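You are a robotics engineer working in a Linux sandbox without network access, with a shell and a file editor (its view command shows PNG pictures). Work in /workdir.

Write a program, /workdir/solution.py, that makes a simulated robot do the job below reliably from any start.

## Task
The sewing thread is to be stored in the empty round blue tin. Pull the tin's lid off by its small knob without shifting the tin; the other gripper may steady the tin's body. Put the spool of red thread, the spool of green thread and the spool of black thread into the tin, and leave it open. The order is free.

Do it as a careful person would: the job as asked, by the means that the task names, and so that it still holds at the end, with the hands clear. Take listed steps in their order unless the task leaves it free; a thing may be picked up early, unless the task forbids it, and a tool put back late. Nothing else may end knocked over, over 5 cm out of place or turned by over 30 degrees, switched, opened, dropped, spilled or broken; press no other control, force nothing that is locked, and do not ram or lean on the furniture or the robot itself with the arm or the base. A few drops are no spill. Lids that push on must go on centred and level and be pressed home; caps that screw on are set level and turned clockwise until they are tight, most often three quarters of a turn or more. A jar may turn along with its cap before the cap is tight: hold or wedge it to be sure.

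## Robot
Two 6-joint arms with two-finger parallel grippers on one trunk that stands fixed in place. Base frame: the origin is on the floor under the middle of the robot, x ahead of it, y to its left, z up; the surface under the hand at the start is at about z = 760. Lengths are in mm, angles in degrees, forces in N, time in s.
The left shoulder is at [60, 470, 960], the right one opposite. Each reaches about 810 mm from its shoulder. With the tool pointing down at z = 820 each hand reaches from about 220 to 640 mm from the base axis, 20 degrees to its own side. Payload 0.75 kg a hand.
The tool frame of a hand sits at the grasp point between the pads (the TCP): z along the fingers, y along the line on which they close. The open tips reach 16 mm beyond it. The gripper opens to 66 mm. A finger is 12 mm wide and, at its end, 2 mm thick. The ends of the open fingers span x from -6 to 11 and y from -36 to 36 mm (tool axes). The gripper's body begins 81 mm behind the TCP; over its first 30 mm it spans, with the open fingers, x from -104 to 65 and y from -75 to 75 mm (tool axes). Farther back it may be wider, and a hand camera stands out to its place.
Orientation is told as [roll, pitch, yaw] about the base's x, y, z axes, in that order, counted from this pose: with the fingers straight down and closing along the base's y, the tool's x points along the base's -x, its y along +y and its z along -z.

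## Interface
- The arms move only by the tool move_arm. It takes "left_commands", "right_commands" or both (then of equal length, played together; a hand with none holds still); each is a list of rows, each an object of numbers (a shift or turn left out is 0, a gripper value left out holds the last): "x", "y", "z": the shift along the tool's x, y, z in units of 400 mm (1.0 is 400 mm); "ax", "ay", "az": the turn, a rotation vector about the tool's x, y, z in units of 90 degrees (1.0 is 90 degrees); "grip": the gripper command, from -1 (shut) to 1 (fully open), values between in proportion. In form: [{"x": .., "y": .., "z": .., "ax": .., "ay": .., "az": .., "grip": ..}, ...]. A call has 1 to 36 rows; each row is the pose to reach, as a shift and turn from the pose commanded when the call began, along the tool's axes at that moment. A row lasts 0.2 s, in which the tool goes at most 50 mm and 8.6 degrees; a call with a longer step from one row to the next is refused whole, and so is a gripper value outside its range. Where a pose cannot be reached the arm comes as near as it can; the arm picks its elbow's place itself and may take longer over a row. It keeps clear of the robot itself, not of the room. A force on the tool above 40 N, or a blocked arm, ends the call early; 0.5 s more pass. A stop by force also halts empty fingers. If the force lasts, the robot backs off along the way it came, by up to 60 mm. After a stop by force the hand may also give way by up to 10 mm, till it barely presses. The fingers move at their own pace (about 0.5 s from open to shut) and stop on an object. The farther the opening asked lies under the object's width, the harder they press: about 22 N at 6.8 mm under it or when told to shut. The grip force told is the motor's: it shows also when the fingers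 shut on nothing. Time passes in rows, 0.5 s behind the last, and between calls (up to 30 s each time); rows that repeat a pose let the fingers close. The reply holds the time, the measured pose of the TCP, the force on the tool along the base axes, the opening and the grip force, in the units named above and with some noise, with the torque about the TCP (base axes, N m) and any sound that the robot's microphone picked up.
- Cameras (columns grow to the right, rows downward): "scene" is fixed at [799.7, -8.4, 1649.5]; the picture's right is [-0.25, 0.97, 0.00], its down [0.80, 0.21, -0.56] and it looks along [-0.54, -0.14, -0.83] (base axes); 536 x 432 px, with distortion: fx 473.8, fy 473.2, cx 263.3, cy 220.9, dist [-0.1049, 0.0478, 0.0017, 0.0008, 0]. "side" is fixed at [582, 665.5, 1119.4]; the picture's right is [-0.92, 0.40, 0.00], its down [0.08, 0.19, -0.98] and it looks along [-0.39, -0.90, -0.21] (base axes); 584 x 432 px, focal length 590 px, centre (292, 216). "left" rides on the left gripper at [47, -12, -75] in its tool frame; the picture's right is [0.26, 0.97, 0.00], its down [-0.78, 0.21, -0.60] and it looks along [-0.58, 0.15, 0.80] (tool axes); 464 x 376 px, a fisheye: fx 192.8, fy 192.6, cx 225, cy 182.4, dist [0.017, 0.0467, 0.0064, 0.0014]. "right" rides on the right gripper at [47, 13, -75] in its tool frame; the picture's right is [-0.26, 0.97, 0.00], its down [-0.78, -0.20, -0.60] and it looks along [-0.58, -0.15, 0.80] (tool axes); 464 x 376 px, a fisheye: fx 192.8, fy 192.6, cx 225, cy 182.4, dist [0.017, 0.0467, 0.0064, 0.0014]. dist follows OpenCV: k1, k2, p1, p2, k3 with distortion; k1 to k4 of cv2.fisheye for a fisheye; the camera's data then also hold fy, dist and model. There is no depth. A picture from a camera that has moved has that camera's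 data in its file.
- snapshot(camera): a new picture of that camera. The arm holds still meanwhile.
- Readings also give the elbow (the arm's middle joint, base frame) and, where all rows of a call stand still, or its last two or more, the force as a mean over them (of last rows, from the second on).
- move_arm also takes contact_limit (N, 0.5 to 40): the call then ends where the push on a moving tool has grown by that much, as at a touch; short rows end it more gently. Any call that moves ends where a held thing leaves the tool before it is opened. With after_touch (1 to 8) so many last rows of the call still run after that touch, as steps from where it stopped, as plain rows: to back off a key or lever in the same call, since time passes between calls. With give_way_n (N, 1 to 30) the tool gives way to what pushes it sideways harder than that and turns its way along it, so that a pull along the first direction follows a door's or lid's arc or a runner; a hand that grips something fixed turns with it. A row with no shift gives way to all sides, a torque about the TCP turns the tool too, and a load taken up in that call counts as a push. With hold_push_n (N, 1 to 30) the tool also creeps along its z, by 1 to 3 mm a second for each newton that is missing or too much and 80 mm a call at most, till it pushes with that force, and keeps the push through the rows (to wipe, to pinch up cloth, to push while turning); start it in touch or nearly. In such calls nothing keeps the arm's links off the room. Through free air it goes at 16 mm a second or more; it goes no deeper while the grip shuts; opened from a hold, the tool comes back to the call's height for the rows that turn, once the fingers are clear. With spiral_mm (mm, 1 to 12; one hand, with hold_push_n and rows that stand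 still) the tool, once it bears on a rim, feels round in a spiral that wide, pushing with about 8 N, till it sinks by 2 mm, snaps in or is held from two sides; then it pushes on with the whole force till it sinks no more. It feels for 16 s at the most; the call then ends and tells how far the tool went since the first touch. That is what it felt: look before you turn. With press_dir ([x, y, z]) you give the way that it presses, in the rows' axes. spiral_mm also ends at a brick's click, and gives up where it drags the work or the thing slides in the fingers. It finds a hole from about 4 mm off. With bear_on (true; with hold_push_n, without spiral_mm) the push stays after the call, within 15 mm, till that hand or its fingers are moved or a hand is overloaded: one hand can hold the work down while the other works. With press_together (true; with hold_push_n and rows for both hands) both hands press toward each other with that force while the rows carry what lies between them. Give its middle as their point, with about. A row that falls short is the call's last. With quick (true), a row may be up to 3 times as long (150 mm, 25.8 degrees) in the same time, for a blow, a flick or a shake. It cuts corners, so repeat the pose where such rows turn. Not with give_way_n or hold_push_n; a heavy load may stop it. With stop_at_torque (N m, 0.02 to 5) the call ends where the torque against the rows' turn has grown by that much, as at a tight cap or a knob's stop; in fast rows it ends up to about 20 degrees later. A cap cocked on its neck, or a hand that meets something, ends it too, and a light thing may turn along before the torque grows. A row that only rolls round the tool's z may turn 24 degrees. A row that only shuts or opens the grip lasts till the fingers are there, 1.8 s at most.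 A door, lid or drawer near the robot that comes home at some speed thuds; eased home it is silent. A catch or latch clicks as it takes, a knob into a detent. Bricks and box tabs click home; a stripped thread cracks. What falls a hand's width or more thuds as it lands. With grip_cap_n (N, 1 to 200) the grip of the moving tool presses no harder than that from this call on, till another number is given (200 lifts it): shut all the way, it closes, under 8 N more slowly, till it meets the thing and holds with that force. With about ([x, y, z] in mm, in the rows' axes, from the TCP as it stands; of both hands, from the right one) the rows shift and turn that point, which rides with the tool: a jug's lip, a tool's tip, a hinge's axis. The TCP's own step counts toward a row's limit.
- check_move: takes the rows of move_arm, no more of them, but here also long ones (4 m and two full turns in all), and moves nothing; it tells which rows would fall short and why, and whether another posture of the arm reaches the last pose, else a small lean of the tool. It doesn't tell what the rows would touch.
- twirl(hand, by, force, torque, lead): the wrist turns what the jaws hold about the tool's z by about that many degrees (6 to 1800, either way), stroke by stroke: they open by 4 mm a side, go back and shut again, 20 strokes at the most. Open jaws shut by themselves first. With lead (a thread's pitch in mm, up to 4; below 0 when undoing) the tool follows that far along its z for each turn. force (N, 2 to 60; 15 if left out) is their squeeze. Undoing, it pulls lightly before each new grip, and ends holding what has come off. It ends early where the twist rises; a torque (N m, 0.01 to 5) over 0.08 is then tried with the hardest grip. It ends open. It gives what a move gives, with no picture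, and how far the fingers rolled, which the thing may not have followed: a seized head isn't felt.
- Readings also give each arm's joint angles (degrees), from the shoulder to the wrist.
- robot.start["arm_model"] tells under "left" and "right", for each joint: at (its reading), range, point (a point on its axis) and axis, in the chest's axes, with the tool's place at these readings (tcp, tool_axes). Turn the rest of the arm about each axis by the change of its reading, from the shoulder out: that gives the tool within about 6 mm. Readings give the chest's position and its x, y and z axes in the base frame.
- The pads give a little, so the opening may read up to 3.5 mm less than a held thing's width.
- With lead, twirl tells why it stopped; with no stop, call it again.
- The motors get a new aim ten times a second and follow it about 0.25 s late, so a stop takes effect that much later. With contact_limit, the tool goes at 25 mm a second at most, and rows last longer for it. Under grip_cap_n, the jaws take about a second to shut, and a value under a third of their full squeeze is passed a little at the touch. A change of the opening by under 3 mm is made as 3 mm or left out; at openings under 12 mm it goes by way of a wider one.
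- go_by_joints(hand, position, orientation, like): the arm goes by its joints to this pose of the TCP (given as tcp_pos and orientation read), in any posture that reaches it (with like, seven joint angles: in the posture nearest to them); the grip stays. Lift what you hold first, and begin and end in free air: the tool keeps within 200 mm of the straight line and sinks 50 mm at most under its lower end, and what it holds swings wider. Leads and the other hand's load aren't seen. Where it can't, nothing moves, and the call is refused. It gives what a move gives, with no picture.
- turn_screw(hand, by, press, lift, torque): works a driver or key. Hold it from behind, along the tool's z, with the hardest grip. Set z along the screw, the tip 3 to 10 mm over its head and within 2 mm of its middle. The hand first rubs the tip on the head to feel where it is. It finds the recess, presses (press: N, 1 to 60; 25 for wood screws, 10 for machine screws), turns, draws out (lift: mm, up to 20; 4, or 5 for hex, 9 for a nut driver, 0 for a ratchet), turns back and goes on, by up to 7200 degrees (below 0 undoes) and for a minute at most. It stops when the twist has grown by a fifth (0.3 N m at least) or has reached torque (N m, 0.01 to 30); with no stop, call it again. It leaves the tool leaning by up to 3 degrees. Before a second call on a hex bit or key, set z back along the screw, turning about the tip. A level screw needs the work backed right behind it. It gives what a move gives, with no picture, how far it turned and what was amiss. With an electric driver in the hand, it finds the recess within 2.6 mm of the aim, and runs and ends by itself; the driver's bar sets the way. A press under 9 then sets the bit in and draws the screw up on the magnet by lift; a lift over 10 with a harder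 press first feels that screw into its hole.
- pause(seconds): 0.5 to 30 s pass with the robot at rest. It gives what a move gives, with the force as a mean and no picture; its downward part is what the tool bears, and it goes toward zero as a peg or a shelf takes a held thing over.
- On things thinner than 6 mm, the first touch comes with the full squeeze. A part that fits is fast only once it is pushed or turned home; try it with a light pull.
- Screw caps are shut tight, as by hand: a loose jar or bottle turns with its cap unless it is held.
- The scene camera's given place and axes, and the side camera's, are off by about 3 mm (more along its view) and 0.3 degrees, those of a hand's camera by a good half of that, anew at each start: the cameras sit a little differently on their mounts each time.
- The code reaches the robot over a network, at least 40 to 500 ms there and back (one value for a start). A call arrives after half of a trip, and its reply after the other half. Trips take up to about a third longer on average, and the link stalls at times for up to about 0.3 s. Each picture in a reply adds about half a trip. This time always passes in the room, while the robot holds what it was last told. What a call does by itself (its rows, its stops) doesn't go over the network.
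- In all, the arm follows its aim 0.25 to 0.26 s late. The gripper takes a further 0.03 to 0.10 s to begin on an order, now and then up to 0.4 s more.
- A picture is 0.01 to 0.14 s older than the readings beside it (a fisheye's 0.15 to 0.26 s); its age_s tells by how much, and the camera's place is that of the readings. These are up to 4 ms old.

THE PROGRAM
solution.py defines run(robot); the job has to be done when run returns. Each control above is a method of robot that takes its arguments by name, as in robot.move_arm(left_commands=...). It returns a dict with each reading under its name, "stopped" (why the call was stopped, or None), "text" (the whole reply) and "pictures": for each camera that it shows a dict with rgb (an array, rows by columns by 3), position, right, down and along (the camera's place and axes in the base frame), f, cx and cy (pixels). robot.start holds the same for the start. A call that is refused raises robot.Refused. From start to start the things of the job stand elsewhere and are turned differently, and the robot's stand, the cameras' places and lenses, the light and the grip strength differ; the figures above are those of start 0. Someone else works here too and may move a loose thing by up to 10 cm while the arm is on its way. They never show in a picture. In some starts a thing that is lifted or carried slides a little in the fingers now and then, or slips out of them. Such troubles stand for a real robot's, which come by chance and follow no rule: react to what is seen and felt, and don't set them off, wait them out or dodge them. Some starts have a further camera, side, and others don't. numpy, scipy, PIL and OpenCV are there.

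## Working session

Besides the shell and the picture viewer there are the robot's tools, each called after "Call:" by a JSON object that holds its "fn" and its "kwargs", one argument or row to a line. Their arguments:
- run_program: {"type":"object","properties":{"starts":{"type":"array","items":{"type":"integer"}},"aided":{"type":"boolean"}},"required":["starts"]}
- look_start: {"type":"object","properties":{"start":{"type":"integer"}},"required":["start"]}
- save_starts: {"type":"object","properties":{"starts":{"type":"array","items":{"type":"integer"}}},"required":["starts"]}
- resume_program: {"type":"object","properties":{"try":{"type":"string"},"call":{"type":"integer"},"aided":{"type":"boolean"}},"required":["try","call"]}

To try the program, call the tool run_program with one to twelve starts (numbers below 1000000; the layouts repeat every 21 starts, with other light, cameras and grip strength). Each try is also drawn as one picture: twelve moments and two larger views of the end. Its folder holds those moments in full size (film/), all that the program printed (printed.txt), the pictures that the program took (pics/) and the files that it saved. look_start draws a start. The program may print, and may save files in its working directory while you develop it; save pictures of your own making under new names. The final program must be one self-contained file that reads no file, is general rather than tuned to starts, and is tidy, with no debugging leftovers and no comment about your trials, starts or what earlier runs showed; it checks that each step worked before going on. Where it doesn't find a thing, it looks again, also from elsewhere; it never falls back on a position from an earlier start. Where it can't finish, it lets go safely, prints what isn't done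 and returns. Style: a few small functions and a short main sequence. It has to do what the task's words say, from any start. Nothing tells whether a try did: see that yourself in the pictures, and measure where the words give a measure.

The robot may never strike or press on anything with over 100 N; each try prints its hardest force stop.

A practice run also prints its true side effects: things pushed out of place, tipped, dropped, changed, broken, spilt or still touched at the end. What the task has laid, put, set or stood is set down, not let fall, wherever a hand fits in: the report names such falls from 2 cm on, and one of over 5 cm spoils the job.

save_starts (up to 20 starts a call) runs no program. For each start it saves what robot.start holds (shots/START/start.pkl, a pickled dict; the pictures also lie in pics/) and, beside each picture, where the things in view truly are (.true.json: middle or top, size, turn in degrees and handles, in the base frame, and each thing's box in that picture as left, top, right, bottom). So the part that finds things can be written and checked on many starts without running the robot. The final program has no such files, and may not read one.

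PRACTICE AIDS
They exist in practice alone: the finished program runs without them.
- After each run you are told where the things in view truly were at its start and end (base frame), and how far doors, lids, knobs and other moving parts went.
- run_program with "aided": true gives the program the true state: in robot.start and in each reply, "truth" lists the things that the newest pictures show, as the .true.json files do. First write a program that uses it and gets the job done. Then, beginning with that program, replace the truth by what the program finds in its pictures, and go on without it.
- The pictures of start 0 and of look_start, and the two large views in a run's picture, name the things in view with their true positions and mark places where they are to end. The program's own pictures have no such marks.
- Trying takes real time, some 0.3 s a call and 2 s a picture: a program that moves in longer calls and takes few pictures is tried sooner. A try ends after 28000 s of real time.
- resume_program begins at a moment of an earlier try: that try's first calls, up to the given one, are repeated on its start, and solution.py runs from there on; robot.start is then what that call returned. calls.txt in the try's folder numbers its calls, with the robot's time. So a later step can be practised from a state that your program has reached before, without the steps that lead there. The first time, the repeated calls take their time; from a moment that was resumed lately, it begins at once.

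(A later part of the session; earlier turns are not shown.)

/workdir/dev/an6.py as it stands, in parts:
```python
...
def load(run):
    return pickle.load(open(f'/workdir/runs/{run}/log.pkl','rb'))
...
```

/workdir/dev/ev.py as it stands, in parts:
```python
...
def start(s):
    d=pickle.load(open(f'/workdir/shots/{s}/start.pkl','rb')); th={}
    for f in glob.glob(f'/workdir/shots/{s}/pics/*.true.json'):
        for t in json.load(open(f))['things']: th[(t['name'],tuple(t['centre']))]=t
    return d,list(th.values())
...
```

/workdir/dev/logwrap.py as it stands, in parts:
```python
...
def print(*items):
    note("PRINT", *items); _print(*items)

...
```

```bash
cd /workdir; cat src/c_arm.py src/d_plan.py
```

```text
# ---------------------------------------------------------------- moving

def tool_axes(heading, lean):
    """The tool's axes with the fingers leaning from straight down toward heading, closing level."""
    return Rotation.from_euler("ZY", [heading, -lean], degrees=True).as_matrix() @ TOOL_DOWN


def turned(vector):
    return Rotation.from_rotvec(vector, degrees=True).as_matrix()


def turn_of(matrix):
    return Rotation.from_matrix(matrix).as_rotvec(degrees=True)


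class Arm:
    """One arm. Its poses are the readings put right (shift and skew) by a mark that its camera has seen."""

    def __init__(self, robot, name):
        self.robot, self.name, self.side = robot, name, 1 if name == "left" else -1
        self.reading, self.model = robot.start, robot.start["arm_model"][name]
        self.shift, self.skew, self.mark, self.slack = np.zeros(3), np.eye(3), np.zeros(3), np.zeros(7)
        links = np.vstack([np.array(self.model["point"])[[1, 3, 5]], self.model["tcp"]])
        self.shoulder = links[0] + robot.start["chest position"]
        self.upper_arm, self.forearm, self.tool_length = np.linalg.norm(np.diff(links, axis=0), axis=1)
        self.reach = 0.97 * (self.upper_arm + self.forearm)
        self.holding, self.picture = False, robot.start["pictures"][name]
        view = View(self.picture)
        self.camera_axes, self.camera_fit = view.axes @ self.axes, 0.1
        self.camera_given = self.camera = (view.position - self.position) @ self.axes
        self.find_camera()

    @property
    def position(self):
        return self.reading[self.name + "_tcp_pos"] + self.shift

    @property
    def axes(self):
        return self.skew @ Rotation.from_euler("xyz", self.reading[self.name + "_orientation"], degrees=True).as_matrix() @ TOOL_DOWN

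    @property
    def gap(self):
        return self.reading[self.name + "_finger_gap"]

    def heading_to(self, point):
        return np.degrees(np.arctan2(point[1] - self.shoulder[1], point[0] - self.shoulder[0]))

    def wrist(self, position, axes):
        """Where the wrist is, from the shoulder, with the tool in this pose."""
        return position - self.shift - self.tool_length * axes[:, 2] @ self.skew - self.shoulder

    def reaches(self, position, axes):
        """Whether these TCP positions leave both the elbow and the wrist well bent."""
        wrist = self.wrist(position, axes)
        span, ahead = np.linalg.norm(wrist, axis=-1), unit(wrist * [1, 1, 0])
        cosine = (span ** 2 + self.forearm ** 2 - self.upper_arm ** 2) / (2 * span * self.forearm)
        dip = np.arccos(np.minimum(cosine, 1)) - np.arcsin(wrist[..., 2] / span)
        bend = -np.sin(dip) * (ahead @ axes[:, 2]) - np.cos(dip) * axes[2, 2]
        return (span < self.reach - 3) & (bend > 0.3)

    def upright_for(self, position, heading=None):
        """The tool's axes with the least lean that reaches there."""
        choices = [tool_axes(self.heading_to(position) if heading is None else heading, lean) for lean in range(0, 43, 3)]
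        return next((axes for axes in choices if self.reaches(position, axes)), choices[-1])

    def within_reach(self, position, axes):
        wrist = self.wrist(position, axes)
        beyond = np.hypot(*wrist[:2]) - np.sqrt(self.reach ** 2 - wrist[2] ** 2)
        return position - max(beyond, 0) * unit(wrist * [1, 1, 0])

    def forward(self, joints):
        """The TCP, the tool's axes and their Jacobian at these joint angles."""
        turn, offset, points, axes = np.eye(3), np.zeros(3), [], []
        for point, axis, angle in zip(self.model["point"], self.model["axis"], joints - self.model["at"]):
            points.append(turn @ point + offset)
            axes.append(turn @ axis)
            turn = turn @ turned(np.multiply(axis, angle))
            offset = points[-1] - turn @ point
        tcp = turn @ self.model["tcp"] + offset
        return tcp, turn @ np.transpose(self.model["tool_axes"]), np.c_[np.radians(np.cross(axes, tcp - points)), axes].T

    def inverse(self, joints, position, axes):
        for _ in range(5):
            tcp, tool, jacobian = self.forward(joints)
            joints = joints + np.clip(np.linalg.pinv(jacobian, 1e-3) @ np.r_[position - tcp, turn_of(axes @ tool.T)], -15, 15)
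        return joints

    def send(self, rows):
        self.reading = self.robot.move_arm(**{self.name + "_commands": rows})
        if self.reading["stopped"]:
            self.slack = np.zeros(7)
        if self.holding and (self.gap < 10 or "left the" in str(self.reading["stopped"])):
            self.holding = False
            raise Trouble(f"the {self.name} hand lost its load")

    def move(self, position, axes):
        """One straight move, in which each joint that turns round is also led across its slack."""
        joints = np.array(self.reading[self.name + "_joint angles"])
        start, start_axes, _ = self.forward(joints)
        aim, aim_axes, _ = self.forward(joints + self.slack)
        shift, turn = position - self.position, turn_of(axes @ self.axes.T) @ self.skew
        count, rows = int(max(np.linalg.norm(shift) / 28, np.linalg.norm(turn) / 5.5, 2)) + 1, []
        for share in np.arange(1, min(count, 36) + 1) / count:
            before, joints = joints, self.inverse(joints, start + share * shift, turned(share * turn) @ start_axes)
            band = SLACK + SLACK_PER_MM * apart(self.position + share * shift, self.shoulder)
            self.slack = np.clip(self.slack + np.sign(np.round(joints - before, 2)) * band / 3, -band, 0)
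            tcp, tool, _ = self.forward(joints + self.slack)
            row = np.r_[(tcp - aim) @ aim_axes / 400, turn_of(aim_axes.T @ tool) / 90]
            rows.append(dict(zip(("x", "y", "z", "ax", "ay", "az"), row.tolist())))
        self.send(rows)

    def go(self, position, axes, within=6.0, stride=1000.0):
        """Go there, or as near as the arm reaches, rising or sinking by at most stride in one move."""
        stalls = 0
        for _ in range(int(abs(position[2] - self.position[2]) / stride) + 7):
            if np.linalg.norm(self.within_reach(position, axes) - self.position) < within \
                    and np.linalg.norm(turn_of(axes @ self.axes.T)) < 2:
                return
            height = np.clip(position[2], self.position[2] - stride, self.position[2] + stride)
            goal = self.within_reach(np.r_[position[:2], height], axes)
            way = np.linalg.norm(goal - self.position)
            self.move(goal, axes)
            stalls += bool(self.reading["stopped"]) or np.linalg.norm(goal - self.position) > max(0.8 * way, 8)
            if stalls > 1:
                raise Trouble(f"the {self.name} arm is blocked")

    def rise(self, height, stride=1000.0):
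        if self.position[2] < height - 8:
            self.go(np.r_[self.position[:2], height], self.axes, stride=stride)

    def travel(self, position, axes=None):
        """Go there over everything on the table."""
        axes = self.upright_for(position) if axes is None else axes
        self.rise(CRUISE)
        self.go(np.r_[position[:2], max(position[2], CRUISE)], axes, within=12)
        self.go(position, axes, within=12)

    def park(self):
        self.travel(self.shoulder + [320, 0, 70])

    def grip(self, gap):
        self.holding = False
        self.send([{"grip": 2 * gap / OPEN - 1}] * 2)
        self.holding = gap == 0 and self.gap > 12

    def pull(self, height):
        """Lift the load in small steps, steering gently so that it isn't dragged sideways."""
        start, axes = self.position, self.axes
        for _ in range(height):
            if self.position[2] < start[2] + height:
                self.move(np.r_[(start[:2] + self.position[:2]) / 2, self.position[2] + 4], axes)

    def sink(self, position, axes, doubt):
        """Lower the load until it bears, and ease off; tells whether that was within doubt of the position."""
        lag, height = 0.0, self.position[2] - position[2]
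        while height > -doubt and lag < (0.6 * doubt if height < doubt + 3 else 15):
            step = np.clip(height - doubt, 2.5, 10)
            goal = self.position - step * UP
            self.move(*((np.r_[position[:2], goal[2]], axes) if height > doubt + 8 else (goal, self.axes)))
            lag, height = max(lag + self.position[2] - goal[2] - 0.2 * step, 0), self.position[2] - position[2]
        self.move(self.position + lag * UP, self.axes)
        note("sunk", self.position - position, lag)
        return height < doubt + 10

    def let_go(self, gap=OPEN):
        """Open the fingers this far and draw them straight up, clear of everything."""
        self.grip(gap)
        self.rise(TABLE + TIN_HEIGHT + 35, stride=15)
        self.rise(CRUISE)
        self.grip(OPEN)

    def look(self):
        self.picture = self.robot.snapshot(camera=self.name)["pictures"][self.name]
        if self.camera_fit < 0.3 and self.gap > OPEN - 2:
            self.find_camera()
        return self.view()

    def view(self):
        view = View(self.picture)
        axes = view.axes.T @ self.camera_axes
        position = view.position - axes @ self.camera_given + self.shift
        view.position, view.axes = position + self.skew @ axes @ self.camera, view.axes @ self.skew.T
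        return view

    def find_camera(self):
        """Place the hand's camera by the open fingers that it sees, where they show better than before."""
        view = View(self.picture)
        view.position, view.axes = self.camera_given, self.camera_axes
        camera, fit = fit_mount(view, self.gap)
        if fit > self.camera_fit:
            self.camera, self.camera_fit = camera, fit

    def level(self, seen):
        """Put the skew right, so that what was seen in this pose stands level; gives where it then is."""
        turn = tilt_of(seen).T
        self.skew = turn @ self.skew
        return self.position + turn @ (seen[:3] - self.position)


# ---------------------------------------------------------------- planning

def hand_points(arm, gap):
    """Points on the outside of the fingers, their rail and the cameras (tool frame)."""
    back = np.arange(0, 73, 8.0)
    width, outer = np.minimum(5.2 + 0.31 * back + 4 * (back > 54), 30), gap / 2 + np.minimum(2 + 0.42 * back, 27)
    fingers = [np.c_[a * width, b * y, TIP - back] for a in (-1, 1) for b in (-1, 1) for y in (outer, gap / 2 + 0.09 * back)]
    rail = [[x, y, -75] for x in (-20, 20) for y in np.linspace(-77, 77, 9)]
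    cameras = [[x, y - 12.5 * arm.side, z] for x, z in ((42, -84), (54, -76), (62, -86), (-112, -100)) for y in (-14, 14)]
    return np.vstack(fingers + [rail, cameras])


def gap_to(beside, above):
    """The least room between a hand's points and an upright body; height is held better, so it counts double."""
    return np.where((beside > 0) & (above > 0), np.hypot(beside, 2 * above), np.maximum(beside, 2 * above)).min(-1)


def spool_gap(points, spool):
    return gap_to(apart(points, spool) - footprint(spool), points[..., 2] - spool[2] - rest_height(spool))


def footprint(spool):
    return FLANGE_RADIUS if stands(spool) else np.hypot(FLANGE_RADIUS, SPOOL_HALF)


def stands(spool):
    return abs(axis_of(spool)[2]) > 0.7


def release_gap(held):
    endwise = abs(axis_of(held)[1])
    return min(2 * (SPOOL_HALF * endwise + FLANGE_RADIUS * np.sqrt(1 - endwise ** 2)) + 12, OPEN)


def knob_grasp(knob, upright):
    """The TCP for a knob in this pose, with the tool's axes as they would be on a level lid."""
    return knob[:3] - (TIP - 8) * tilt_of(knob) @ upright[:, 2]


def grasp_position(spool, axes):
    return spool[:3] + 14 * stands(spool) * UP - (TIP - 7.5) * axes[:, 2]


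def best_grasp(arm, lean, spool, drums, others):
    """The way to take a spool with most room round the fingers: (room, axes)."""
    ahead = arm.heading_to(spool)
    if stands(spool):
        turns = np.arange(-90, 91, 10)
    else:
        turns = (np.degrees(np.arctan2(spool[4], spool[3])) - ahead) % 90 + np.array([-90, 0])
    choices = [(-np.inf, None)]
    for turn in turns:
        axes = tool_axes(ahead + turn, lean)
        position = grasp_position(spool, axes)
        if arm.reaches(position + [[0, 0, 0], [0, 0, 60]], axes).all():
            points = position + hand_points(arm, OPEN) @ axes.T
            rooms = [gap_to(apart(points, drum) - LID_RADIUS, points[:, 2] - drum[2]) for drum in drums]
            rooms += [spool_gap(points, other) for other in others]
            choices.append((min(rooms + [ROOM + 4]) - 0.03 * abs(turn), axes))
    return max(choices, key=first)


def best_place(arm, leans, held, tin, stored):
    """The place in the tin with most room, for a spool held in this pose of the tool's frame: (room, its pose, axes)."""
    spots = np.stack(np.meshgrid(*[np.arange(-66, 67, 5.5)] * 2, TIN_FLOOR - TIN_HEIGHT), -1).reshape(-1, 3)
    spots = tin + spots[apart(spots, [0, 0]) < 67]
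    hand = hand_points(arm, release_gap(held)) - held[:3]
    choices = [(-np.inf, None, None)]
    for lean, turn in itertools.product(leans, range(-60, 61, 15)):
        axes = tool_axes(arm.heading_to(tin) + turn, lean)
        spool = pose_of(np.zeros(3), axes @ axis_of(held))
        askew = abs((np.degrees(np.linalg.norm(spool[3:])) + 45) % 90 - 45)
        middles = spots + rest_height(spool) * UP
        middles = middles[arm.reaches(middles - axes @ held[:3], axes)]
        if len(middles):
            points = middles[:, None] + hand @ axes.T
            rooms = [gap_to(TIN_RADIUS - 1.5 - apart(points, tin), points[..., 2] - tin[2])]
            for other in stored:
                rooms += [spool_gap(points, other), apart(middles, other) - footprint(spool) - footprint(other)]
            room = np.minimum(np.min(rooms, axis=0), ROOM) + 0.04 * (apart(middles, tin) - 67)
            choices.append((room.max() - 0.01 * abs(turn) - 0.06 * askew ** 2, np.r_[middles[room.argmax()], spool[3:]], axes))
    return max(choices, key=first)


def in_hand(spool, position, axes):
    """A spool's pose in the tool's frame."""
    return pose_of((spool[:3] - position) @ axes, axis_of(spool) @ axes)


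def best_transfer(arms, spool, tin, drums, others, stored):
    """The arm, grasp and place that leave most room both at the spool and in the tin."""
    best = Transfer(-np.inf, None, None, None)
    for lean, arm in itertools.product(range(0, 40, 3), arms):
        grasp_room, axes = best_grasp(arm, lean, spool, drums, others)
        if grasp_room - 0.06 * lean > best.room:
            room, place, _ = best_place(arm, [lean], in_hand(spool, grasp_position(spool, axes), axes), tin, stored)
            best = max(best, Transfer(min(room, grasp_room) - 0.06 * lean, arm, axes, place), key=first)
    return best


def share_out(arms, loose, stored, tin, drums):
    """A transfer for each loose spool, such that they leave room for each other in the tin."""
    plans = {}
    for colour in list(loose) * 3:
        others = [spool for other, spool in loose.items() if other != colour]
        taken = [plan.place for other, plan in plans.items() if other != colour and plan.arm]
        plans[colour] = best_transfer(arms, loose[colour], tin, drums, others, stored + taken)
    return plans


def free_spot(view, arm, tin, spools):
    """A place for the lid on the arm's side of the tin: (room round it, the middle of its lower edge)."""
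    steps = np.arange(-200, 201, 4.0), arm.side * np.arange(0, 700, 4.0)
    spots = np.stack(np.meshgrid(tin[0] + steps[0], tin[1] + steps[1], TABLE), -1)[:, :, 0]
    bare = np.pad(view.sample(table_map(view), spots) > 0.5, 1)
    room = 4 * ndimage.distance_transform_edt(bare)[1:-1, 1:-1] - LID_RADIUS
    elbow_room = np.min([apart(spots, tin) - TIN_RADIUS] + [apart(spots, spool) for spool in spools], axis=0) - LID_RADIUS
    room = np.minimum(room, elbow_room - 30)
    best = np.argmax(np.minimum(room, 25) + 0.1 * np.minimum(elbow_room, 110) - 0.01 * apart(spots, tin))
    return room.flat[best], spots.reshape(-1, 3)[best]
```

```bash
cd /workdir; cat -n src/e_job.py; cat dev/logwrap.py dev/inject.py dev/build.sh dev/build_inject.sh
```

```text
     1	# ---------------------------------------------------------------- the job
     2	
     3	class Job:
     4	    """What is known of the things on the table, and the steps that deal with them."""
     5	
     6	    def __init__(self, robot):
     7	        self.robot, self.arms = robot, [Arm(robot, "left"), Arm(robot, "right")]
     8	        self.tin = self.lid = self.spot = self.refuge = None
     9	        self.is_open, self.loose, self.stored, self.decoys = False, {}, {}, []
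    10	
    11	    def use(self, arm):
    12	        """Get the other arm out of this one's way."""
    13	        for other in self.arms:
    14	            if other is not arm:
    15	                other.park()
    16	        return arm
    17	
    18	    def clear_hands(self):
    19	        """Set down what a hand still holds where there is room for it, and open both hands."""
    20	        for arm in self.arms:
    21	            if arm.holding:
    22	                position, axes = self.refuge
    23	                arm.travel(np.r_[position[:2], CRUISE], axes)
    24	                arm.sink(position, axes, 10)
    25	            if arm.gap < OPEN - 3:
    26	                arm.let_go(min(arm.gap + 14, OPEN))
    27	
    28	    def scene(self):
    29	        return View(self.robot.snapshot(camera="scene")["pictures"]["scene"])
    30	
    31	    def look_down(self, arm, ahead, aside, height=230):
    32	        """A hand's view from high up, so far ahead of the tin and to the arm's side of it."""
    33	        position = np.r_[(AHEAD if self.tin is None else self.tin)[:2], TABLE] + [ahead, arm.side * aside, height]
    34	        self.use(arm).travel(position, arm.upright_for(position, 0))
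    35	        return arm.look()
    36	
    37	    def views(self):
    38	        """Views of the table from one place after another."""
    39	        self.use(None)
    40	        yield self.scene()
    41	        for (ahead, aside), arm in itertools.product(((-130, 40), (-130, 190), (-15, 400), (60, 230)), self.arms):
    42	            yield self.look_down(arm, ahead, aside)
    43	
    44	    def find_tin(self):
    45	        """See where the tin stands; tells whether the lid covers any of it."""
    46	        for view in self.views():
    47	            pose, fit, covered = fit_tin(view, *((AHEAD, 300) if self.tin is None else (self.tin, 110)))
    48	            note("tin", pose, covered, fit)
    49	            if fit > 0.1:
    50	                if self.tin is None or apart(pose, self.tin) > 20:
    51	                    self.tin = pose[:3]
    52	                return covered > 0.1
    53	        raise Trouble("the tin is not to be seen")
    54	
    55	    def find_lid(self, covered):
    56	        """The lid's pose while it lies on the tin or leans on something, and None once it is out of the way."""
    57	        for view in self.views() if self.spot is not None else []:
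    58	            lid, fit = fit_lid(view, pose_of((self.tin + self.spot) / 2), np.array([130, 300, 45, 0.6, 0.6]))
    59	            note("stray", lid, fit)
    60	            if fit > 0.085:
    61	                return lid if covered or lid[2] > TABLE + 18 else None
    62	        return pose_of(np.r_[self.tin[:2], LID_SEAT]) if covered or self.spot is None else None
    63	
    64	    def align(self, arm, reach=110):
    65	        """Put an arm's readings right by the tin under its camera."""
    66	        fit_mark, mark = (fit_rim, self.tin) if self.is_open else (fit_lid, np.r_[self.tin[:2], LID_SEAT])
    67	        seen, fit = fit_mark(arm.look(), pose_of(mark), box(reach, 20))
    68	        note("align", arm.name, seen[:3] - mark, np.degrees(seen[3:]), fit, "shift", arm.shift)
    69	        if fit < 0.04 or apart(seen[:3] - arm.shift, mark) > 45:
    70	            raise Trouble("the tin is not where it stood")
    71	        arm.shift, arm.mark = arm.shift + mark - arm.level(seen), mark
    72	
    73	    def seek(self, colours, reach, known):
    74	        """The spools within reach of the tin's middle; looks from elsewhere until each is seen clearly."""
    75	        sightings, found = {colour: [] for colour in COLOURS if colour in colours}, {}
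    76	        for view in self.views() if colours else []:
    77	            found, clear = {}, 0
    78	            for colour, seen in sightings.items():
    79	                spool, fit = find_spool(view, colour, self.tin, reach)
    80	                note("seek", colour, spool, fit)
    81	                fit *= 0.5 ** sum(apart(spool, decoy) < 25 for decoy in self.decoys) * (1 if stands(spool) else 0.7)
    82	                if fit > 0.15 and (self.is_open or apart(spool, self.tin) > TIN_RADIUS):
    83	                    seen.append((fit, on_floor(view, spool)))
    84	                others = [*known.values(), *found.values()]
    85	                unclaimed = [(fit, spool) for fit, spool in seen if all(apart(spool, other) > 20 for other in others)]
    86	                if unclaimed:
    87	                    fit, found[colour] = max(unclaimed, key=first)
    88	                    clear += fit > 0.35
    89	            if clear == len(colours):
    90	                break
    91	        return found
    92	
    93	    def survey(self):
    94	        """See where the tin and its lid are, which spools are in the tin and where the others are."""
    95	        covered = self.find_tin()
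    96	        if covered or not self.is_open:
    97	            self.lid = self.find_lid(covered)
    98	            self.is_open = self.lid is None
    99	        for arm in self.arms if self.is_open or self.spot is None else []:
   100	            if apart(arm.mark, self.tin) > 1:
   101	                self.use(arm).travel(self.tin + 110 * UP - 40 * unit((self.tin - arm.shoulder) * [1, 1, 0]))
   102	                self.align(arm)
   103	        spools = dict(self.loose)
   104	        for colour, spool in self.seek(self.stored, TIN_RADIUS - 10, spools).items():
   105	            spools[colour] = self.stored[colour] if apart(spool, self.stored[colour]) < 20 else spool
   106	        spools.update(self.seek(set(COLOURS) - set(spools), 420, spools))
   107	        self.stored = {colour: spool for colour, spool in spools.items() if apart(spool, self.tin) < TIN_RADIUS}
   108	        self.loose = {colour: spool for colour, spool in spools.items() if colour not in self.stored}
   109	
   110	    def find_room(self):
   111	        """An arm and a bare place on its side of the tin to lay the lid."""
   112	        for least, arm in itertools.product((10, -15), sorted(self.arms, key=lambda arm: apart(arm.shoulder, self.tin))):
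   113	            room, spot = free_spot(self.look_down(arm, -15, 400, 290), arm, self.tin, list(self.loose.values()))
   114	            note("spot", spot, room)
   115	            if room > least:
   116	                return arm, spot
   117	        raise Trouble("there is no room for the lid")
   118	
   119	    def grip_knob(self, arm, upright):
   120	        """Close the fingers on the knob, centred so that they don't shove the tin."""
   121	        lid = self.lid
   122	        for spread in (box(110, 25), box(15, 15, 0.15)):
   123	            arm.travel(knob_grasp(along(lid, KNOB_HEIGHT + 65), upright), tilt_of(lid) @ upright)
   124	            lid, fit = fit_lid(arm.look(), lid, spread)
   125	            note("lid", lid[:3] - np.r_[self.tin[:2], LID_SEAT], np.degrees(lid[3:]), fit)
   126	            if fit < 0.04:
   127	                raise Trouble("the lid is not to be seen")
   128	        knob, axes = along(lid, KNOB_HEIGHT), tilt_of(lid) @ upright
   129	        for height in (22, 0, 0, 0, 0, 0, 0):
   130	            arm.go(knob_grasp(along(knob, height), upright), axes, within=2 if height else 0.8, stride=12)
   131	            knob, fit = fit_knob(arm.look(), knob, 12)
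   132	            miss = (knob_grasp(knob, upright) - arm.position) @ axes
   133	            note("knob", miss, fit)
   134	            if fit > 0.04 and np.all(np.abs(miss) < [2.5, 0.8, 2.5]):
   135	                if self.spot is not None:  # a lid that has slipped is taken deeper, as deep as the fingers go
   136	                    arm.sink(arm.position, axes, 4)
   137	                arm.grip(0)
   138	                break
   139	        if not arm.holding:
   140	            raise Trouble("the knob was missed")
   141	
   142	    def open_tin(self):
   143	        """Pull the lid straight off and lay it on the table."""
   144	        arm, spot = self.find_room()
   145	        upright = arm.upright_for(self.tin + 60 * UP)
   146	        self.grip_knob(arm, upright)
   147	        self.spot, self.refuge = spot, (arm.position, arm.axes)
   148	        arm.pull(22)
   149	        arm.rise(CRUISE)
   150	        view = self.scene()
   151	        top, foot = (tin_wall(view, pose_of(self.tin)[None], [height])[0] for height in (70, 20))
   152	        note("foot", top, foot)
   153	        if top - foot > 0.7:
   154	            raise Trouble("the tin came up with its lid")
   155	        goal = knob_grasp(pose_of(spot + KNOB_HEIGHT * UP), upright)
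   156	        arm.travel(np.r_[goal[:2], CRUISE], upright)
   157	        if not arm.sink(goal, upright, 12):
   158	            raise Trouble("something is in the lid's way")
   159	        arm.let_go()
   160	        self.is_open = True
   161	
   162	    def drums(self):
   163	        """The tops of the tin and of the lid."""
   164	        return [self.tin, self.spot + (LID_SKIRT + 6) * UP]
   165	
   166	    def follow(self, arm, colour, reach):
   167	        """See a spool again from close by; where it isn't there, it has to be sought anew."""
   168	        known = self.loose.pop(colour)
   169	        spool, fit = fit_spool(arm.look(), colour, known, box(reach, 12, 0.25), floor=TABLE)
   170	        note("spool", colour, spool - known, fit)
   171	        if fit < 0.12:
   172	            self.decoys.append(known)
   173	            raise Trouble(f"the {colour} spool is not where it was")
   174	        self.loose[colour] = spool
   175	        return spool
   176	
   177	    def pick(self, arm, colour, taken):
   178	        """Take a spool; gives its pose in the tool's frame."""
   179	        spool = self.loose[colour]
   180	        others = [spool for other, spool in self.loose.items() if other != colour]
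   181	        for reach in (30, 15):
   182	            room, _, axes, _ = best_transfer([arm], spool, self.tin, self.drums(), others, taken)
   183	            if axes is None:
   184	                del self.loose[colour]
   185	                raise Trouble(f"the {colour} spool is out of reach")
   186	            note("grasp", room, np.degrees(np.arccos(min(1, -axes[2, 2]))))
   187	            arm.travel(np.r_[spool[:2], CRUISE - 15] + 55 * unit(axes[:, 0] * [1, 1, 0]), axes)
   188	            spool = self.follow(arm, colour, reach)
   189	        arm.go(grasp_position(spool, axes) + 85 * UP, axes, within=4)
   190	        for height in (32, 0, 0, 0):
   191	            arm.go(grasp_position(spool, axes) + height * UP, axes, within=1.5 + height / 20, stride=15)
   192	            spool = self.follow(arm, colour, 15)
   193	            miss = (grasp_position(spool, axes) - arm.position) @ axes
   194	            note("miss", miss)
   195	            if np.all(np.abs(miss) < [2, 1.5, 2.5]):
   196	                arm.grip(0)
   197	                break
   198	        del self.loose[colour]
   199	        if not arm.holding:
   200	            raise Trouble(f"the {colour} spool was missed")
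   201	        self.refuge = arm.position, arm.axes
   202	        return in_hand(spool, arm.position, arm.axes)
   203	
   204	    def see_held(self, arm, view, colour, held):
   205	        """How the spool sits in the fingers now."""
   206	        spool, fit = fit_spool(view, colour, pose_of(arm.position + arm.axes @ held[:3], arm.axes @ axis_of(held)), box(12, 12, 0.4))
   207	        note("held", in_hand(spool, arm.position, arm.axes) - held, np.degrees(spool[3:]), fit)
   208	        return in_hand(spool, arm.position, arm.axes) if fit > 0.15 else held
   209	
   210	    def put_in(self, arm, colour, held, taken):
   211	        """Carry the held spool over the rim and stand it on the tin's floor."""
   212	        arm.rise(TABLE + 80, stride=15)
   213	        arm.rise(CRUISE)
   214	        held = self.see_held(arm, arm.look(), colour, held)
   215	        room, place, axes = best_place(arm, range(0, 40, 3), held, self.tin, taken)
   216	        if place is None:
   217	            raise Trouble("the tin is out of reach")
   218	        note("place", place[:3] - self.tin, room)
   219	        for height, reach in ((120, 110), (65, 20)):
   220	            position = place[:3] - axes @ held[:3] + height * UP
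   221	            arm.travel(position, axes) if height > 100 else arm.go(position, axes, within=3, stride=15)
   222	            self.align(arm, reach)
   223	            held = self.see_held(arm, arm.view(), colour, held)
   224	        place = pose_of(place[:3], axes @ axis_of(held))
   225	        place[2] = TABLE + TIN_FLOOR + rest_height(place) + np.clip(-room, 0, 14)
   226	        if not arm.sink(place[:3] - axes @ held[:3], axes, 4):
   227	            raise Trouble(f"something is in the {colour} spool's way")
   228	        self.stored[colour] = place
   229	        arm.let_go(release_gap(held))
   230	
   231	    def store_spool(self):
   232	        plans = share_out(self.arms, self.loose, list(self.stored.values()), self.tin, self.drums())
   233	        colour = max(plans, key=lambda colour: plans[colour].room)
   234	        room, arm, axes, _ = plans.pop(colour)
   235	        if arm is None:
   236	            self.decoys.append(self.loose.pop(colour))
   237	            raise Trouble(f"the {colour} spool is out of reach")
   238	        note("plan", colour, arm.name, room)
   239	        taken = list(self.stored.values()) + [plan.place for plan in plans.values() if plan.arm]
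   240	        self.put_in(arm, colour, self.pick(self.use(arm), colour, taken), taken)
   241	
   242	
   243	def run(robot):
   244	    job = Job(robot)
   245	    for rounds_left in range(12, -1, -1):
   246	        try:
   247	            job.clear_hands()
   248	            job.survey()
   249	            if not rounds_left or job.is_open and not job.loose:
   250	                job.use(None)
   251	                break
   252	            job.store_spool() if job.is_open else job.open_tin()
   253	        except (Trouble, robot.Refused) as trouble:
   254	            print("Trouble:", trouble)
   255	    undone = ["open the tin"] * (not job.is_open) + [f"store the {colour} spool" for colour in COLOURS if colour not in job.stored]
   256	    print("Not done: " + ", ".join(undone) if undone else "The three spools are in the open tin.")


NOTES = []
def note(*items):
    fmt = lambda x: np.array2string(x, precision=1, suppress_small=True) if isinstance(x, np.ndarray) else f"{x:.2f}" if isinstance(x, (float, np.floating)) else str(x)
    NOTES.append(f"{len(globals().get('LOG', [0])) - 1:4d} " + " ".join(map(fmt, items)))

_print = print
def print(*items):
    note("PRINT", *items); _print(*items)

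_run = run
def run(robot):
    import pickle, time, traceback
    log = [('start', {}, robot.start)]
    class Spy:
        def __getattr__(self, name):
            item = getattr(robot, name)
            if not callable(item) or isinstance(item, type): return item
            def call(**kw):
                rep = item(**kw); log.append((name, kw, rep))
                if rep.get('stopped'): print('stopped:', str(rep['stopped'])[:150])
                return rep
            return call
    globals()['LOG'] = log
    try: _run(Spy())
    finally:
        pickle.dump(log, open('log.pkl', 'wb'))
        open('notes.txt', 'w').write("\n".join(NOTES) + "\n")


_run2 = run
def run(robot):
    """Practice only: lets go of the load at a chosen moment, to try the recovery."""
    rnd = np.random.default_rng(int(abs(robot.start["left_tcp_pos"][1]) * 10 + robot.start["right_tcp_pos"][0] * 1000))
    plan = {"lid": [("side", 80), ("side", 170), ("side", 25), ("side", 60), ("side", 110), ("side", 200)][rnd.integers(6)],
            "spool": [("up", 40), ("up", 100), ("side", 30), ("side", 70), ("side", 110)][rnd.integers(5)]}
    skip = {"lid": 0, "spool": int(rnd.integers(3))}
    _print("inject", plan, skip)
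    state = {"kind": None}
    class Faulty:
        def __getattr__(self, name): return getattr(robot, name)
        def move_arm(self, **kw):
            key = list(kw)[0]; hand = key.split("_")[0]; rows = kw[key]
            if "grip" in rows[0]:
                rep = robot.move_arm(**kw); gap = rep[hand + "_finger_gap"]; state["kind"] = None
                if rows[0]["grip"] == -1 and gap > 12:
                    kind = "lid" if gap < 22.5 else "spool"; skip[kind] -= 1
                    if skip[kind] == -1: state.update(kind=kind, at=np.array(rep[hand + "_tcp_pos"]))
                state["rep"] = rep
                return rep
            if state["kind"]:
                how, far = plan[state["kind"]]; last = state["rep"]
                R = Rotation.from_euler("xyz", last[hand + "_orientation"], degrees=True).as_matrix() @ TOOL_DOWN
                for i, row in enumerate(rows):
                    d = last[hand + "_tcp_pos"] + R @ [400 * row[k] for k in "xyz"] - state["at"]
                    if (d[2] > far and last[hand + "_tcp_pos"][2] - state["at"][2] > far / 3) if how == "up" else np.hypot(*d[:2]) > far:
                        robot.move_arm(**{key: rows[:i + 1]}); robot.move_arm(**{key: [{"grip": 0.4}] * 3})
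                        rep = robot.move_arm(**{key: [{"grip": -1}] * 3}); print("INJECTED", state["kind"], d.round(), rep[hand + "_finger_gap"]); state["kind"] = None
                        return rep
            state["rep"] = robot.move_arm(**kw)
            return state["rep"]
    _run2(Faulty())
cd /workdir && cat src/*.py dev/logwrap.py > solution.py && python3 -c "import ast;ast.parse(open('solution.py').read())" && wc -l solution.py
cd /workdir && cat src/*.py dev/logwrap.py dev/inject.py > solution.py && python3 -c "import ast;ast.parse(open('solution.py').read())" && wc -l solution.py
```

```bash
cd /workdir; ls runs; ls shots | tr '\n' ' '; echo; grep -n "PRINT\|seek\|spool green\|tin " runs/014_start33/notes.txt | head -70; cat dev/tin3.py
```

```text
003_start0
004_start0
005_start0
006_start1
006_start14
006_start16
006_start18
006_start4
006_start8
007_start0
007_start8
008_start0
008_start2
008_start3
008_start8
009_start0
009_start2
009_start3
009_start8
010_start26
010_start27
010_start28
010_start30
010_start31
010_start32
010_start33
010_start34
010_start36
010_start38
010_start40
010_start41
011_start33
011_start42
011_start44
011_start45
011_start50
011_start53
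014_start33
014_start42
014_start53
014_start58
014_start59
014_start69
0 1 10 11 12 13 14 15 16 17 18 19 2 20 21 22 23 24 25 26 27 28 29 3 30 31 32 33 34 35 36 37 38 39 4 42 43 46 47 48 49 5 51 52 54 55 56 57 58 59 6 60 61 62 63 64 65 66 67 68 69 7 70 71 72 73 74 75 76 77 78 79 8 80 81 82 83 84 85 9 
1:   3 tin [ 444.1 -103.3  845.     0.     0. ] 0.90 0.22
4:  10 seek red [300.1 147.2 780.7  -0.   -0. ] 0.69
5:  10 seek green [ 459.2 -294.2  781.4   -0.    -0. ] 0.70
6:  10 seek black [ 423.6 -234.9  781.1    0.     0. ] 0.80
13:  34 PRINT INJECTED lid [  -6. -135.   48.] 0.00
14:  35 PRINT Trouble: the right hand lost its load
15:  39 tin [ 447.1 -105.3  845.     0.     0. ] 0.15 0.17
25: 110 tin [ 446.6 -104.1  845.     0.     0. ] 0.00 0.20
28: 113 spool green [  8.2 -13.8 -11.   -0.2   0.2] 0.00
29: 113 PRINT Trouble: the green spool is not where it was
30: 116 tin [ 446.4 -104.1  845.     0.     0. ] 0.00 0.20
31: 117 seek green [ 467.1 -213.1  781.1    0.     0. ] 0.35
32: 119 seek green [ 444.1 -103.3  781.5    0.     0. ] 0.00
33: 122 seek green [ 454.  -213.9  772.2   -1.5   -0. ] 0.02
34: 125 seek green [ 444.1 -103.3  781.5    0.     0. ] 0.00
35: 128 seek green [ 463.7 -210.   778.9    0.    -0.1] 0.25
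36: 131 seek green [ 444.1 -103.3  781.5    0.     0. ] 0.00
37: 134 seek green [ 460.1 -196.4  780.8   -0.    -0. ] 0.62
54: 184 tin [ 446.6 -104.5  845.     0.     0. ] 0.00 0.19
55: 185 seek red [485.2 -52.3 781.1  -0.    0. ] 0.37
56: 185 seek green [ 444.1 -103.3  781.5    0.     0. ] -0.00
57: 187 seek red [501.1 -50.6 781.6  -0.   -0. ] 0.63
58: 187 seek green [ 444.1 -103.3  781.5    0.     0. ] -0.00
59: 190 seek red [492.5 -47.  777.1   0.1  -0.2] 0.16
60: 190 seek green [ 444.1 -103.3  781.5    0.     0. ] 0.00
61: 193 seek red [ 444.1 -103.3  781.5    0.     0. ] 0.00
62: 193 seek green [ 444.1 -103.3  781.5    0.     0. ] 0.00
63: 196 seek red [ 444.1 -103.3  781.5    0.     0. ] 0.00
64: 196 seek green [ 464.6 -191.2  764.     0.7   -1.3] 0.03
65: 199 seek red [ 444.1 -103.3  781.5    0.     0. ] 0.00
66: 199 seek green [ 444.1 -103.3  781.5    0.     0. ] 0.00
67: 202 seek red [ 444.1 -103.3  781.5    0.     0. ] 0.00
68: 202 seek green [ 458.9 -190.8  781.5   -0.     0. ] 0.62
72: 205 PRINT Trouble: the black spool is not where it was
73: 208 tin [ 446.7 -104.1  845.     0.     0. ] 0.00 0.20
74: 209 seek red [485.4 -52.3 781.1  -0.    0. ] 0.34
75: 209 seek green [ 444.1 -103.3  781.5    0.     0. ] -0.00
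76: 211 seek red [501.9 -50.3 781.6  -0.   -0. ] 0.61
77: 211 seek green [ 444.1 -103.3  781.5    0.     0. ] 0.00
78: 214 seek red [493.1 -45.9 776.4   0.   -0.1] 0.22
79: 214 seek green [ 444.1 -103.3  781.5    0.     0. ] -0.00
80: 217 seek red [ 444.1 -103.3  781.5    0.     0. ] 0.00
81: 217 seek green [ 444.1 -103.3  781.5    0.     0. ] 0.00
82: 220 seek red [ 444.1 -103.3  781.5    0.     0. ] 0.00
83: 220 seek green [ 473.6 -191.2  768.8    0.6   -1.5] 0.01
84: 223 seek red [ 444.1 -103.3  781.5    0.     0. ] 0.00
85: 223 seek green [ 444.1 -103.3  781.5    0.     0. ] 0.00
86: 226 seek red [ 444.1 -103.3  781.5    0.     0. ] 0.00
87: 226 seek green [ 458.  -190.1  780.9   -0.     0. ] 0.63
88: 228 seek black [ 331.1 -210.9  780.8    0.     0. ] 0.85
98: 249 PRINT INJECTED spool [  0.  -0. 120.] 0.00
99: 250 PRINT Trouble: the right hand lost its load
100: 254 tin [ 446.7 -104.   845.     0.     0. ] 0.00 0.21
101: 255 seek red [485.2 -52.2 780.6  -0.    0. ] 0.30
102: 255 seek green [ 444.1 -103.3  781.5    0.     0. ] -0.00
103: 257 seek red [502.3 -50.7 781.3  -0.   -0. ] 0.63
104: 257 seek green [ 444.1 -103.3  781.5    0.     0. ] -0.00
105: 260 seek red [493.8 -46.7 775.8   0.1  -0.2] 0.17
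106: 260 seek green [ 444.1 -103.3  781.5    0.     0. ] -0.00
107: 263 seek red [ 444.1 -103.3  781.5    0.     0. ] 0.00
108: 263 seek green [ 444.1 -103.3  781.5    0.     0. ] 0.00
109: 266 seek red [ 444.1 -103.3  781.5    0.     0. ] 0.00
110: 266 seek green [ 459.8 -191.3  764.1    1.    -0.8] 0.01
111: 269 seek red [ 444.1 -103.3  781.5    0.     0. ] 0.00
112: 269 seek green [ 444.1 -103.3  781.5    0.     0. ] 0.00
113: 272 seek red [ 444.1 -103.3  781.5    0.     0. ] 0.00
114: 272 seek green [ 457.8 -190.2  781.4   -0.     0. ] 0.63
115: 274 seek black [ 328.6 -233.5  773.3    0.4   -1.5] 0.85
132: 326 tin [ 446.6 -104.4  845.     0.     0. ] 0.00 0.20
133: 327 seek red [485.6 -52.1 782.    0.    0. ] 0.34
from tin1 import *
ds=dataset(); res=[]; pose0=None
for name,pic,tin,is_open in ds:
    v=View(pic)
    if name.startswith('0') and is_open and int(name.split(':')[1])<60:
        print(name,'foot',*['%.2f'%tin_wall(v,(pose0+[0,0,dz,0,0])[None],[h])[0] for dz,h in ((0,20),(0,15),(0,10),(-50,20),(-50,10))]); continue
    pose,fit,cov=fit_tin(v,pose0[:3] if is_open else AHEAD,110 if is_open else 300); pose0=pose
    res.append((is_open,fit,cov,apart(pose,tin)))
res=np.array(res); np.set_printoptions(precision=2)
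for o in (0,1): print(res[res[:,0]==o].min(0),res[res[:,0]==o].max(0))
```

```bash
cd /workdir; python3 - <<'E'
import pickle,glob,numpy as np,json
for d in sorted(glob.glob('shots/*'),key=lambda s:int(s.split('/')[1])):
    s=pickle.load(open(d+'/start.pkl','rb'))
    p=s['pictures']['scene']; pos=np.array(p['position'])
    print(d.split('/')[1], pos.round(), 'side' in s['pictures'], end=' | ')
E
cat dev/replay.py; head -c 1500 shots/42/pics/*scene.true.json
```

```text
0 [ 800.   -8. 1650.] True | 1 [ 824. -364. 1457.] True | 2 [ 683. -472. 1476.] True | 3 [ 799.  321. 1474.] True | 4 [ 867.  251. 1467.] True | 5 [ 863.  199. 1511.] True | 6 [ 766.  472. 1376.] True | 7 [ 796.  367. 1453.] True | 8 [1005.  213. 1436.] True | 9 [ 898.  619. 1704.] True | 10 [ 969.  360. 1348.] True | 11 [ 602.  575. 1422.] True | 12 [ 900. -329. 1459.] True | 13 [ 958.  -90. 1511.] True | 14 [ 698. -857. 1720.] True | 15 [ 835.  227. 1536.] True | 16 [ 840.  228. 1540.] True | 17 [ 791.  291. 1463.] True | 18 [-328. -430. 1917.] True | 19 [ 798. -571. 1843.] True | 20 [ 600.  248. 1608.] True | 21 [ 655. -488. 1637.] True | 22 [ 908. -468. 1822.] True | 23 [ 483.  623. 1374.] True | 24 [ 879.  122. 1544.] True | 25 [ 817.  601. 1740.] True | 26 [1012.   80. 1381.] True | 27 [ 966. -187. 1529.] True | 28 [ 725. -723. 1406.] True | 29 [ 510. -433. 1572.] True | 30 [ 920.  456. 1824.] True | 31 [1110. -340. 1790.] True | 32 [ 870. -284. 1439.] True | 33 [ 776. -103. 1642.] True | 34 [ 828.  326. 1518.] True | 35 [-323. -478. 1739.] True | 36 [ 728. -490. 1590.] True | 37 [ 919. -181. 1495.] True | 38 [ -67. -432. 1608.] True | 39 [ 834.   49. 1619.] True | 42 [ 231. -756. 1489.] True | 43 [ 678. -401. 1539.] True | 46 [ 780.  438. 1356.] True | 47 [-226. -408. 1544.] True | 48 [ 865. -518.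 1482.] True | 49 [ 883.  -46. 1596.] True | 51 [ 805.  301. 1521.] True | 52 [ 910. -331. 1472.] True | 54 [ 792.  -96. 1631.] True | 55 [ 926.  146. 1510.] True | 56 [ 925.  261. 1364.] True | 57 [ 794. -683. 1354.] True | 58 [ 419.  603. 1436.] True | 59 [-227. -514. 1361.] True | 60 [ 786. -273. 1596.] True | 61 [ 877.   28. 1550.] True | 62 [ 645.  252. 1587.] True | 63 [ 809. -482. 1538.] True | 64 [ 904. -269. 1433.] True | 65 [ 969.   43. 1446.] True | 66 [-124. -366. 1531.] True | 67 [ 871.   10. 1577.] True | 68 [ 813. -577. 1472.] True | 69 [ 301. -817. 1369.] True | 70 [ 840. -200. 1633.] True | 71 [ 992.   64. 1490.] True | 72 [ 768.  439. 1414.] True | 73 [1031. -509. 1768.] True | 74 [ 667. -540. 1400.] True | 75 [-495. -600. 1619.] True | 76 [ 586. -515. 1621.] True | 77 [ 879.   31. 1534.] True | 78 [ 860.   -9. 1605.] True | 79 [ 949. -174. 1464.] True | 80 [ 866.  288. 1380.] True | 81 [-222. -324. 1483.] True | 82 [ 647.  475. 1496.] True | 83 [ 841. -603. 1878.] True | 84 [ 835.   37. 1614.] True | 85 [ 747. -322. 1546.] True | # replays a run's own solution against its log and gathers the corrected hand views
from an6 import *
import types,os
def replay(run):
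    cache=f'/workdir/runs/{run}/views.pkl'
    if os.path.exists(cache): return pickle.load(open(cache,'rb'))
    log=load(run); src=open(f'/workdir/runs/{run}/solution.py').read().split('\nNOTES = []')[0]
    G={'note':lambda *a:None,'print':lambda *a:None}; exec(src,G); pos=[0]; out={}
    class R:
        start=log[0][2]; Refused=type('Refused',(Exception,),{})
        def __getattr__(s,n):
            def call(**kw):
                pos[0]+=1; assert log[pos[0]][0]==n,(pos,n); return log[pos[0]][2]
            return call
    view=G['Arm'].view
    def spy(a):
        v=view(a); out[pos[0]]=dict(name=a.name,position=v.position,axes=v.axes,tcp=a.position,tool=a.axes,shift=a.shift.copy(),skew=a.skew.copy(),holding=a.holding); return v
    G['Arm'].view=spy
    try: G['run'](R())
    except (IndexError,AssertionError) as e: print('replay ended',e)
    pickle.dump(out,open(cache,'wb')); return out
def view_at(log,V,i):
    v=View(log[i][2]['pictures'][V[i]['name']]); v.position,v.axes=V[i]['position'],V[i]['axes']; return v
if __name__=='__main__':
    for r in sys.argv[1:]: print(r,len(replay(r)))
{"time_s": 0.0, "things": [{"name": "trimmings tin", "centre": [450.0, -100.0, 802.0], "size": [196.0, 196.0, 85.0], "yaw": 90.0, "tilt": 0, "foot_top_z": [760.0, 845.0], "box": [233, 256, 338, 309]}, {"name": "thread spool", "centre": [339.0, 92.0, 781.0], "size": [28.0, 28.0, 43.0], "yaw": -31.0, "tilt": 0, "foot_top_z": [760.0, 803.0], "box": [202, 199, 216, 222]}, {"name": "thread spool", "centre": [308.0, -123.0, 781.0], "size": [28.0, 28.0, 43.0], "yaw": 179.0, "tilt": 0, "foot_top_z": [760.0, 803.0], "box": [205, 272, 222, 299]}, {"name": "thread spool", "centre": [503.0, -361.0, 781.0], "size": [28.0, 28.0, 43.0], "yaw": -118.0, "tilt": 0, "foot_top_z": [760.0, 803.0],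 "box": [354, 355, 375, 385]}, {"name": "lid", "centre": [450.0, -100.0, 848.0], "size": [202.0, 202.0, 34.0], "yaw": 90.0, "tilt": 0, "foot_top_z": [831.0, 865.0], "handles": [[450.0, -100.0, 860.0]], "box": [231, 203, 340, 283]}]}
```

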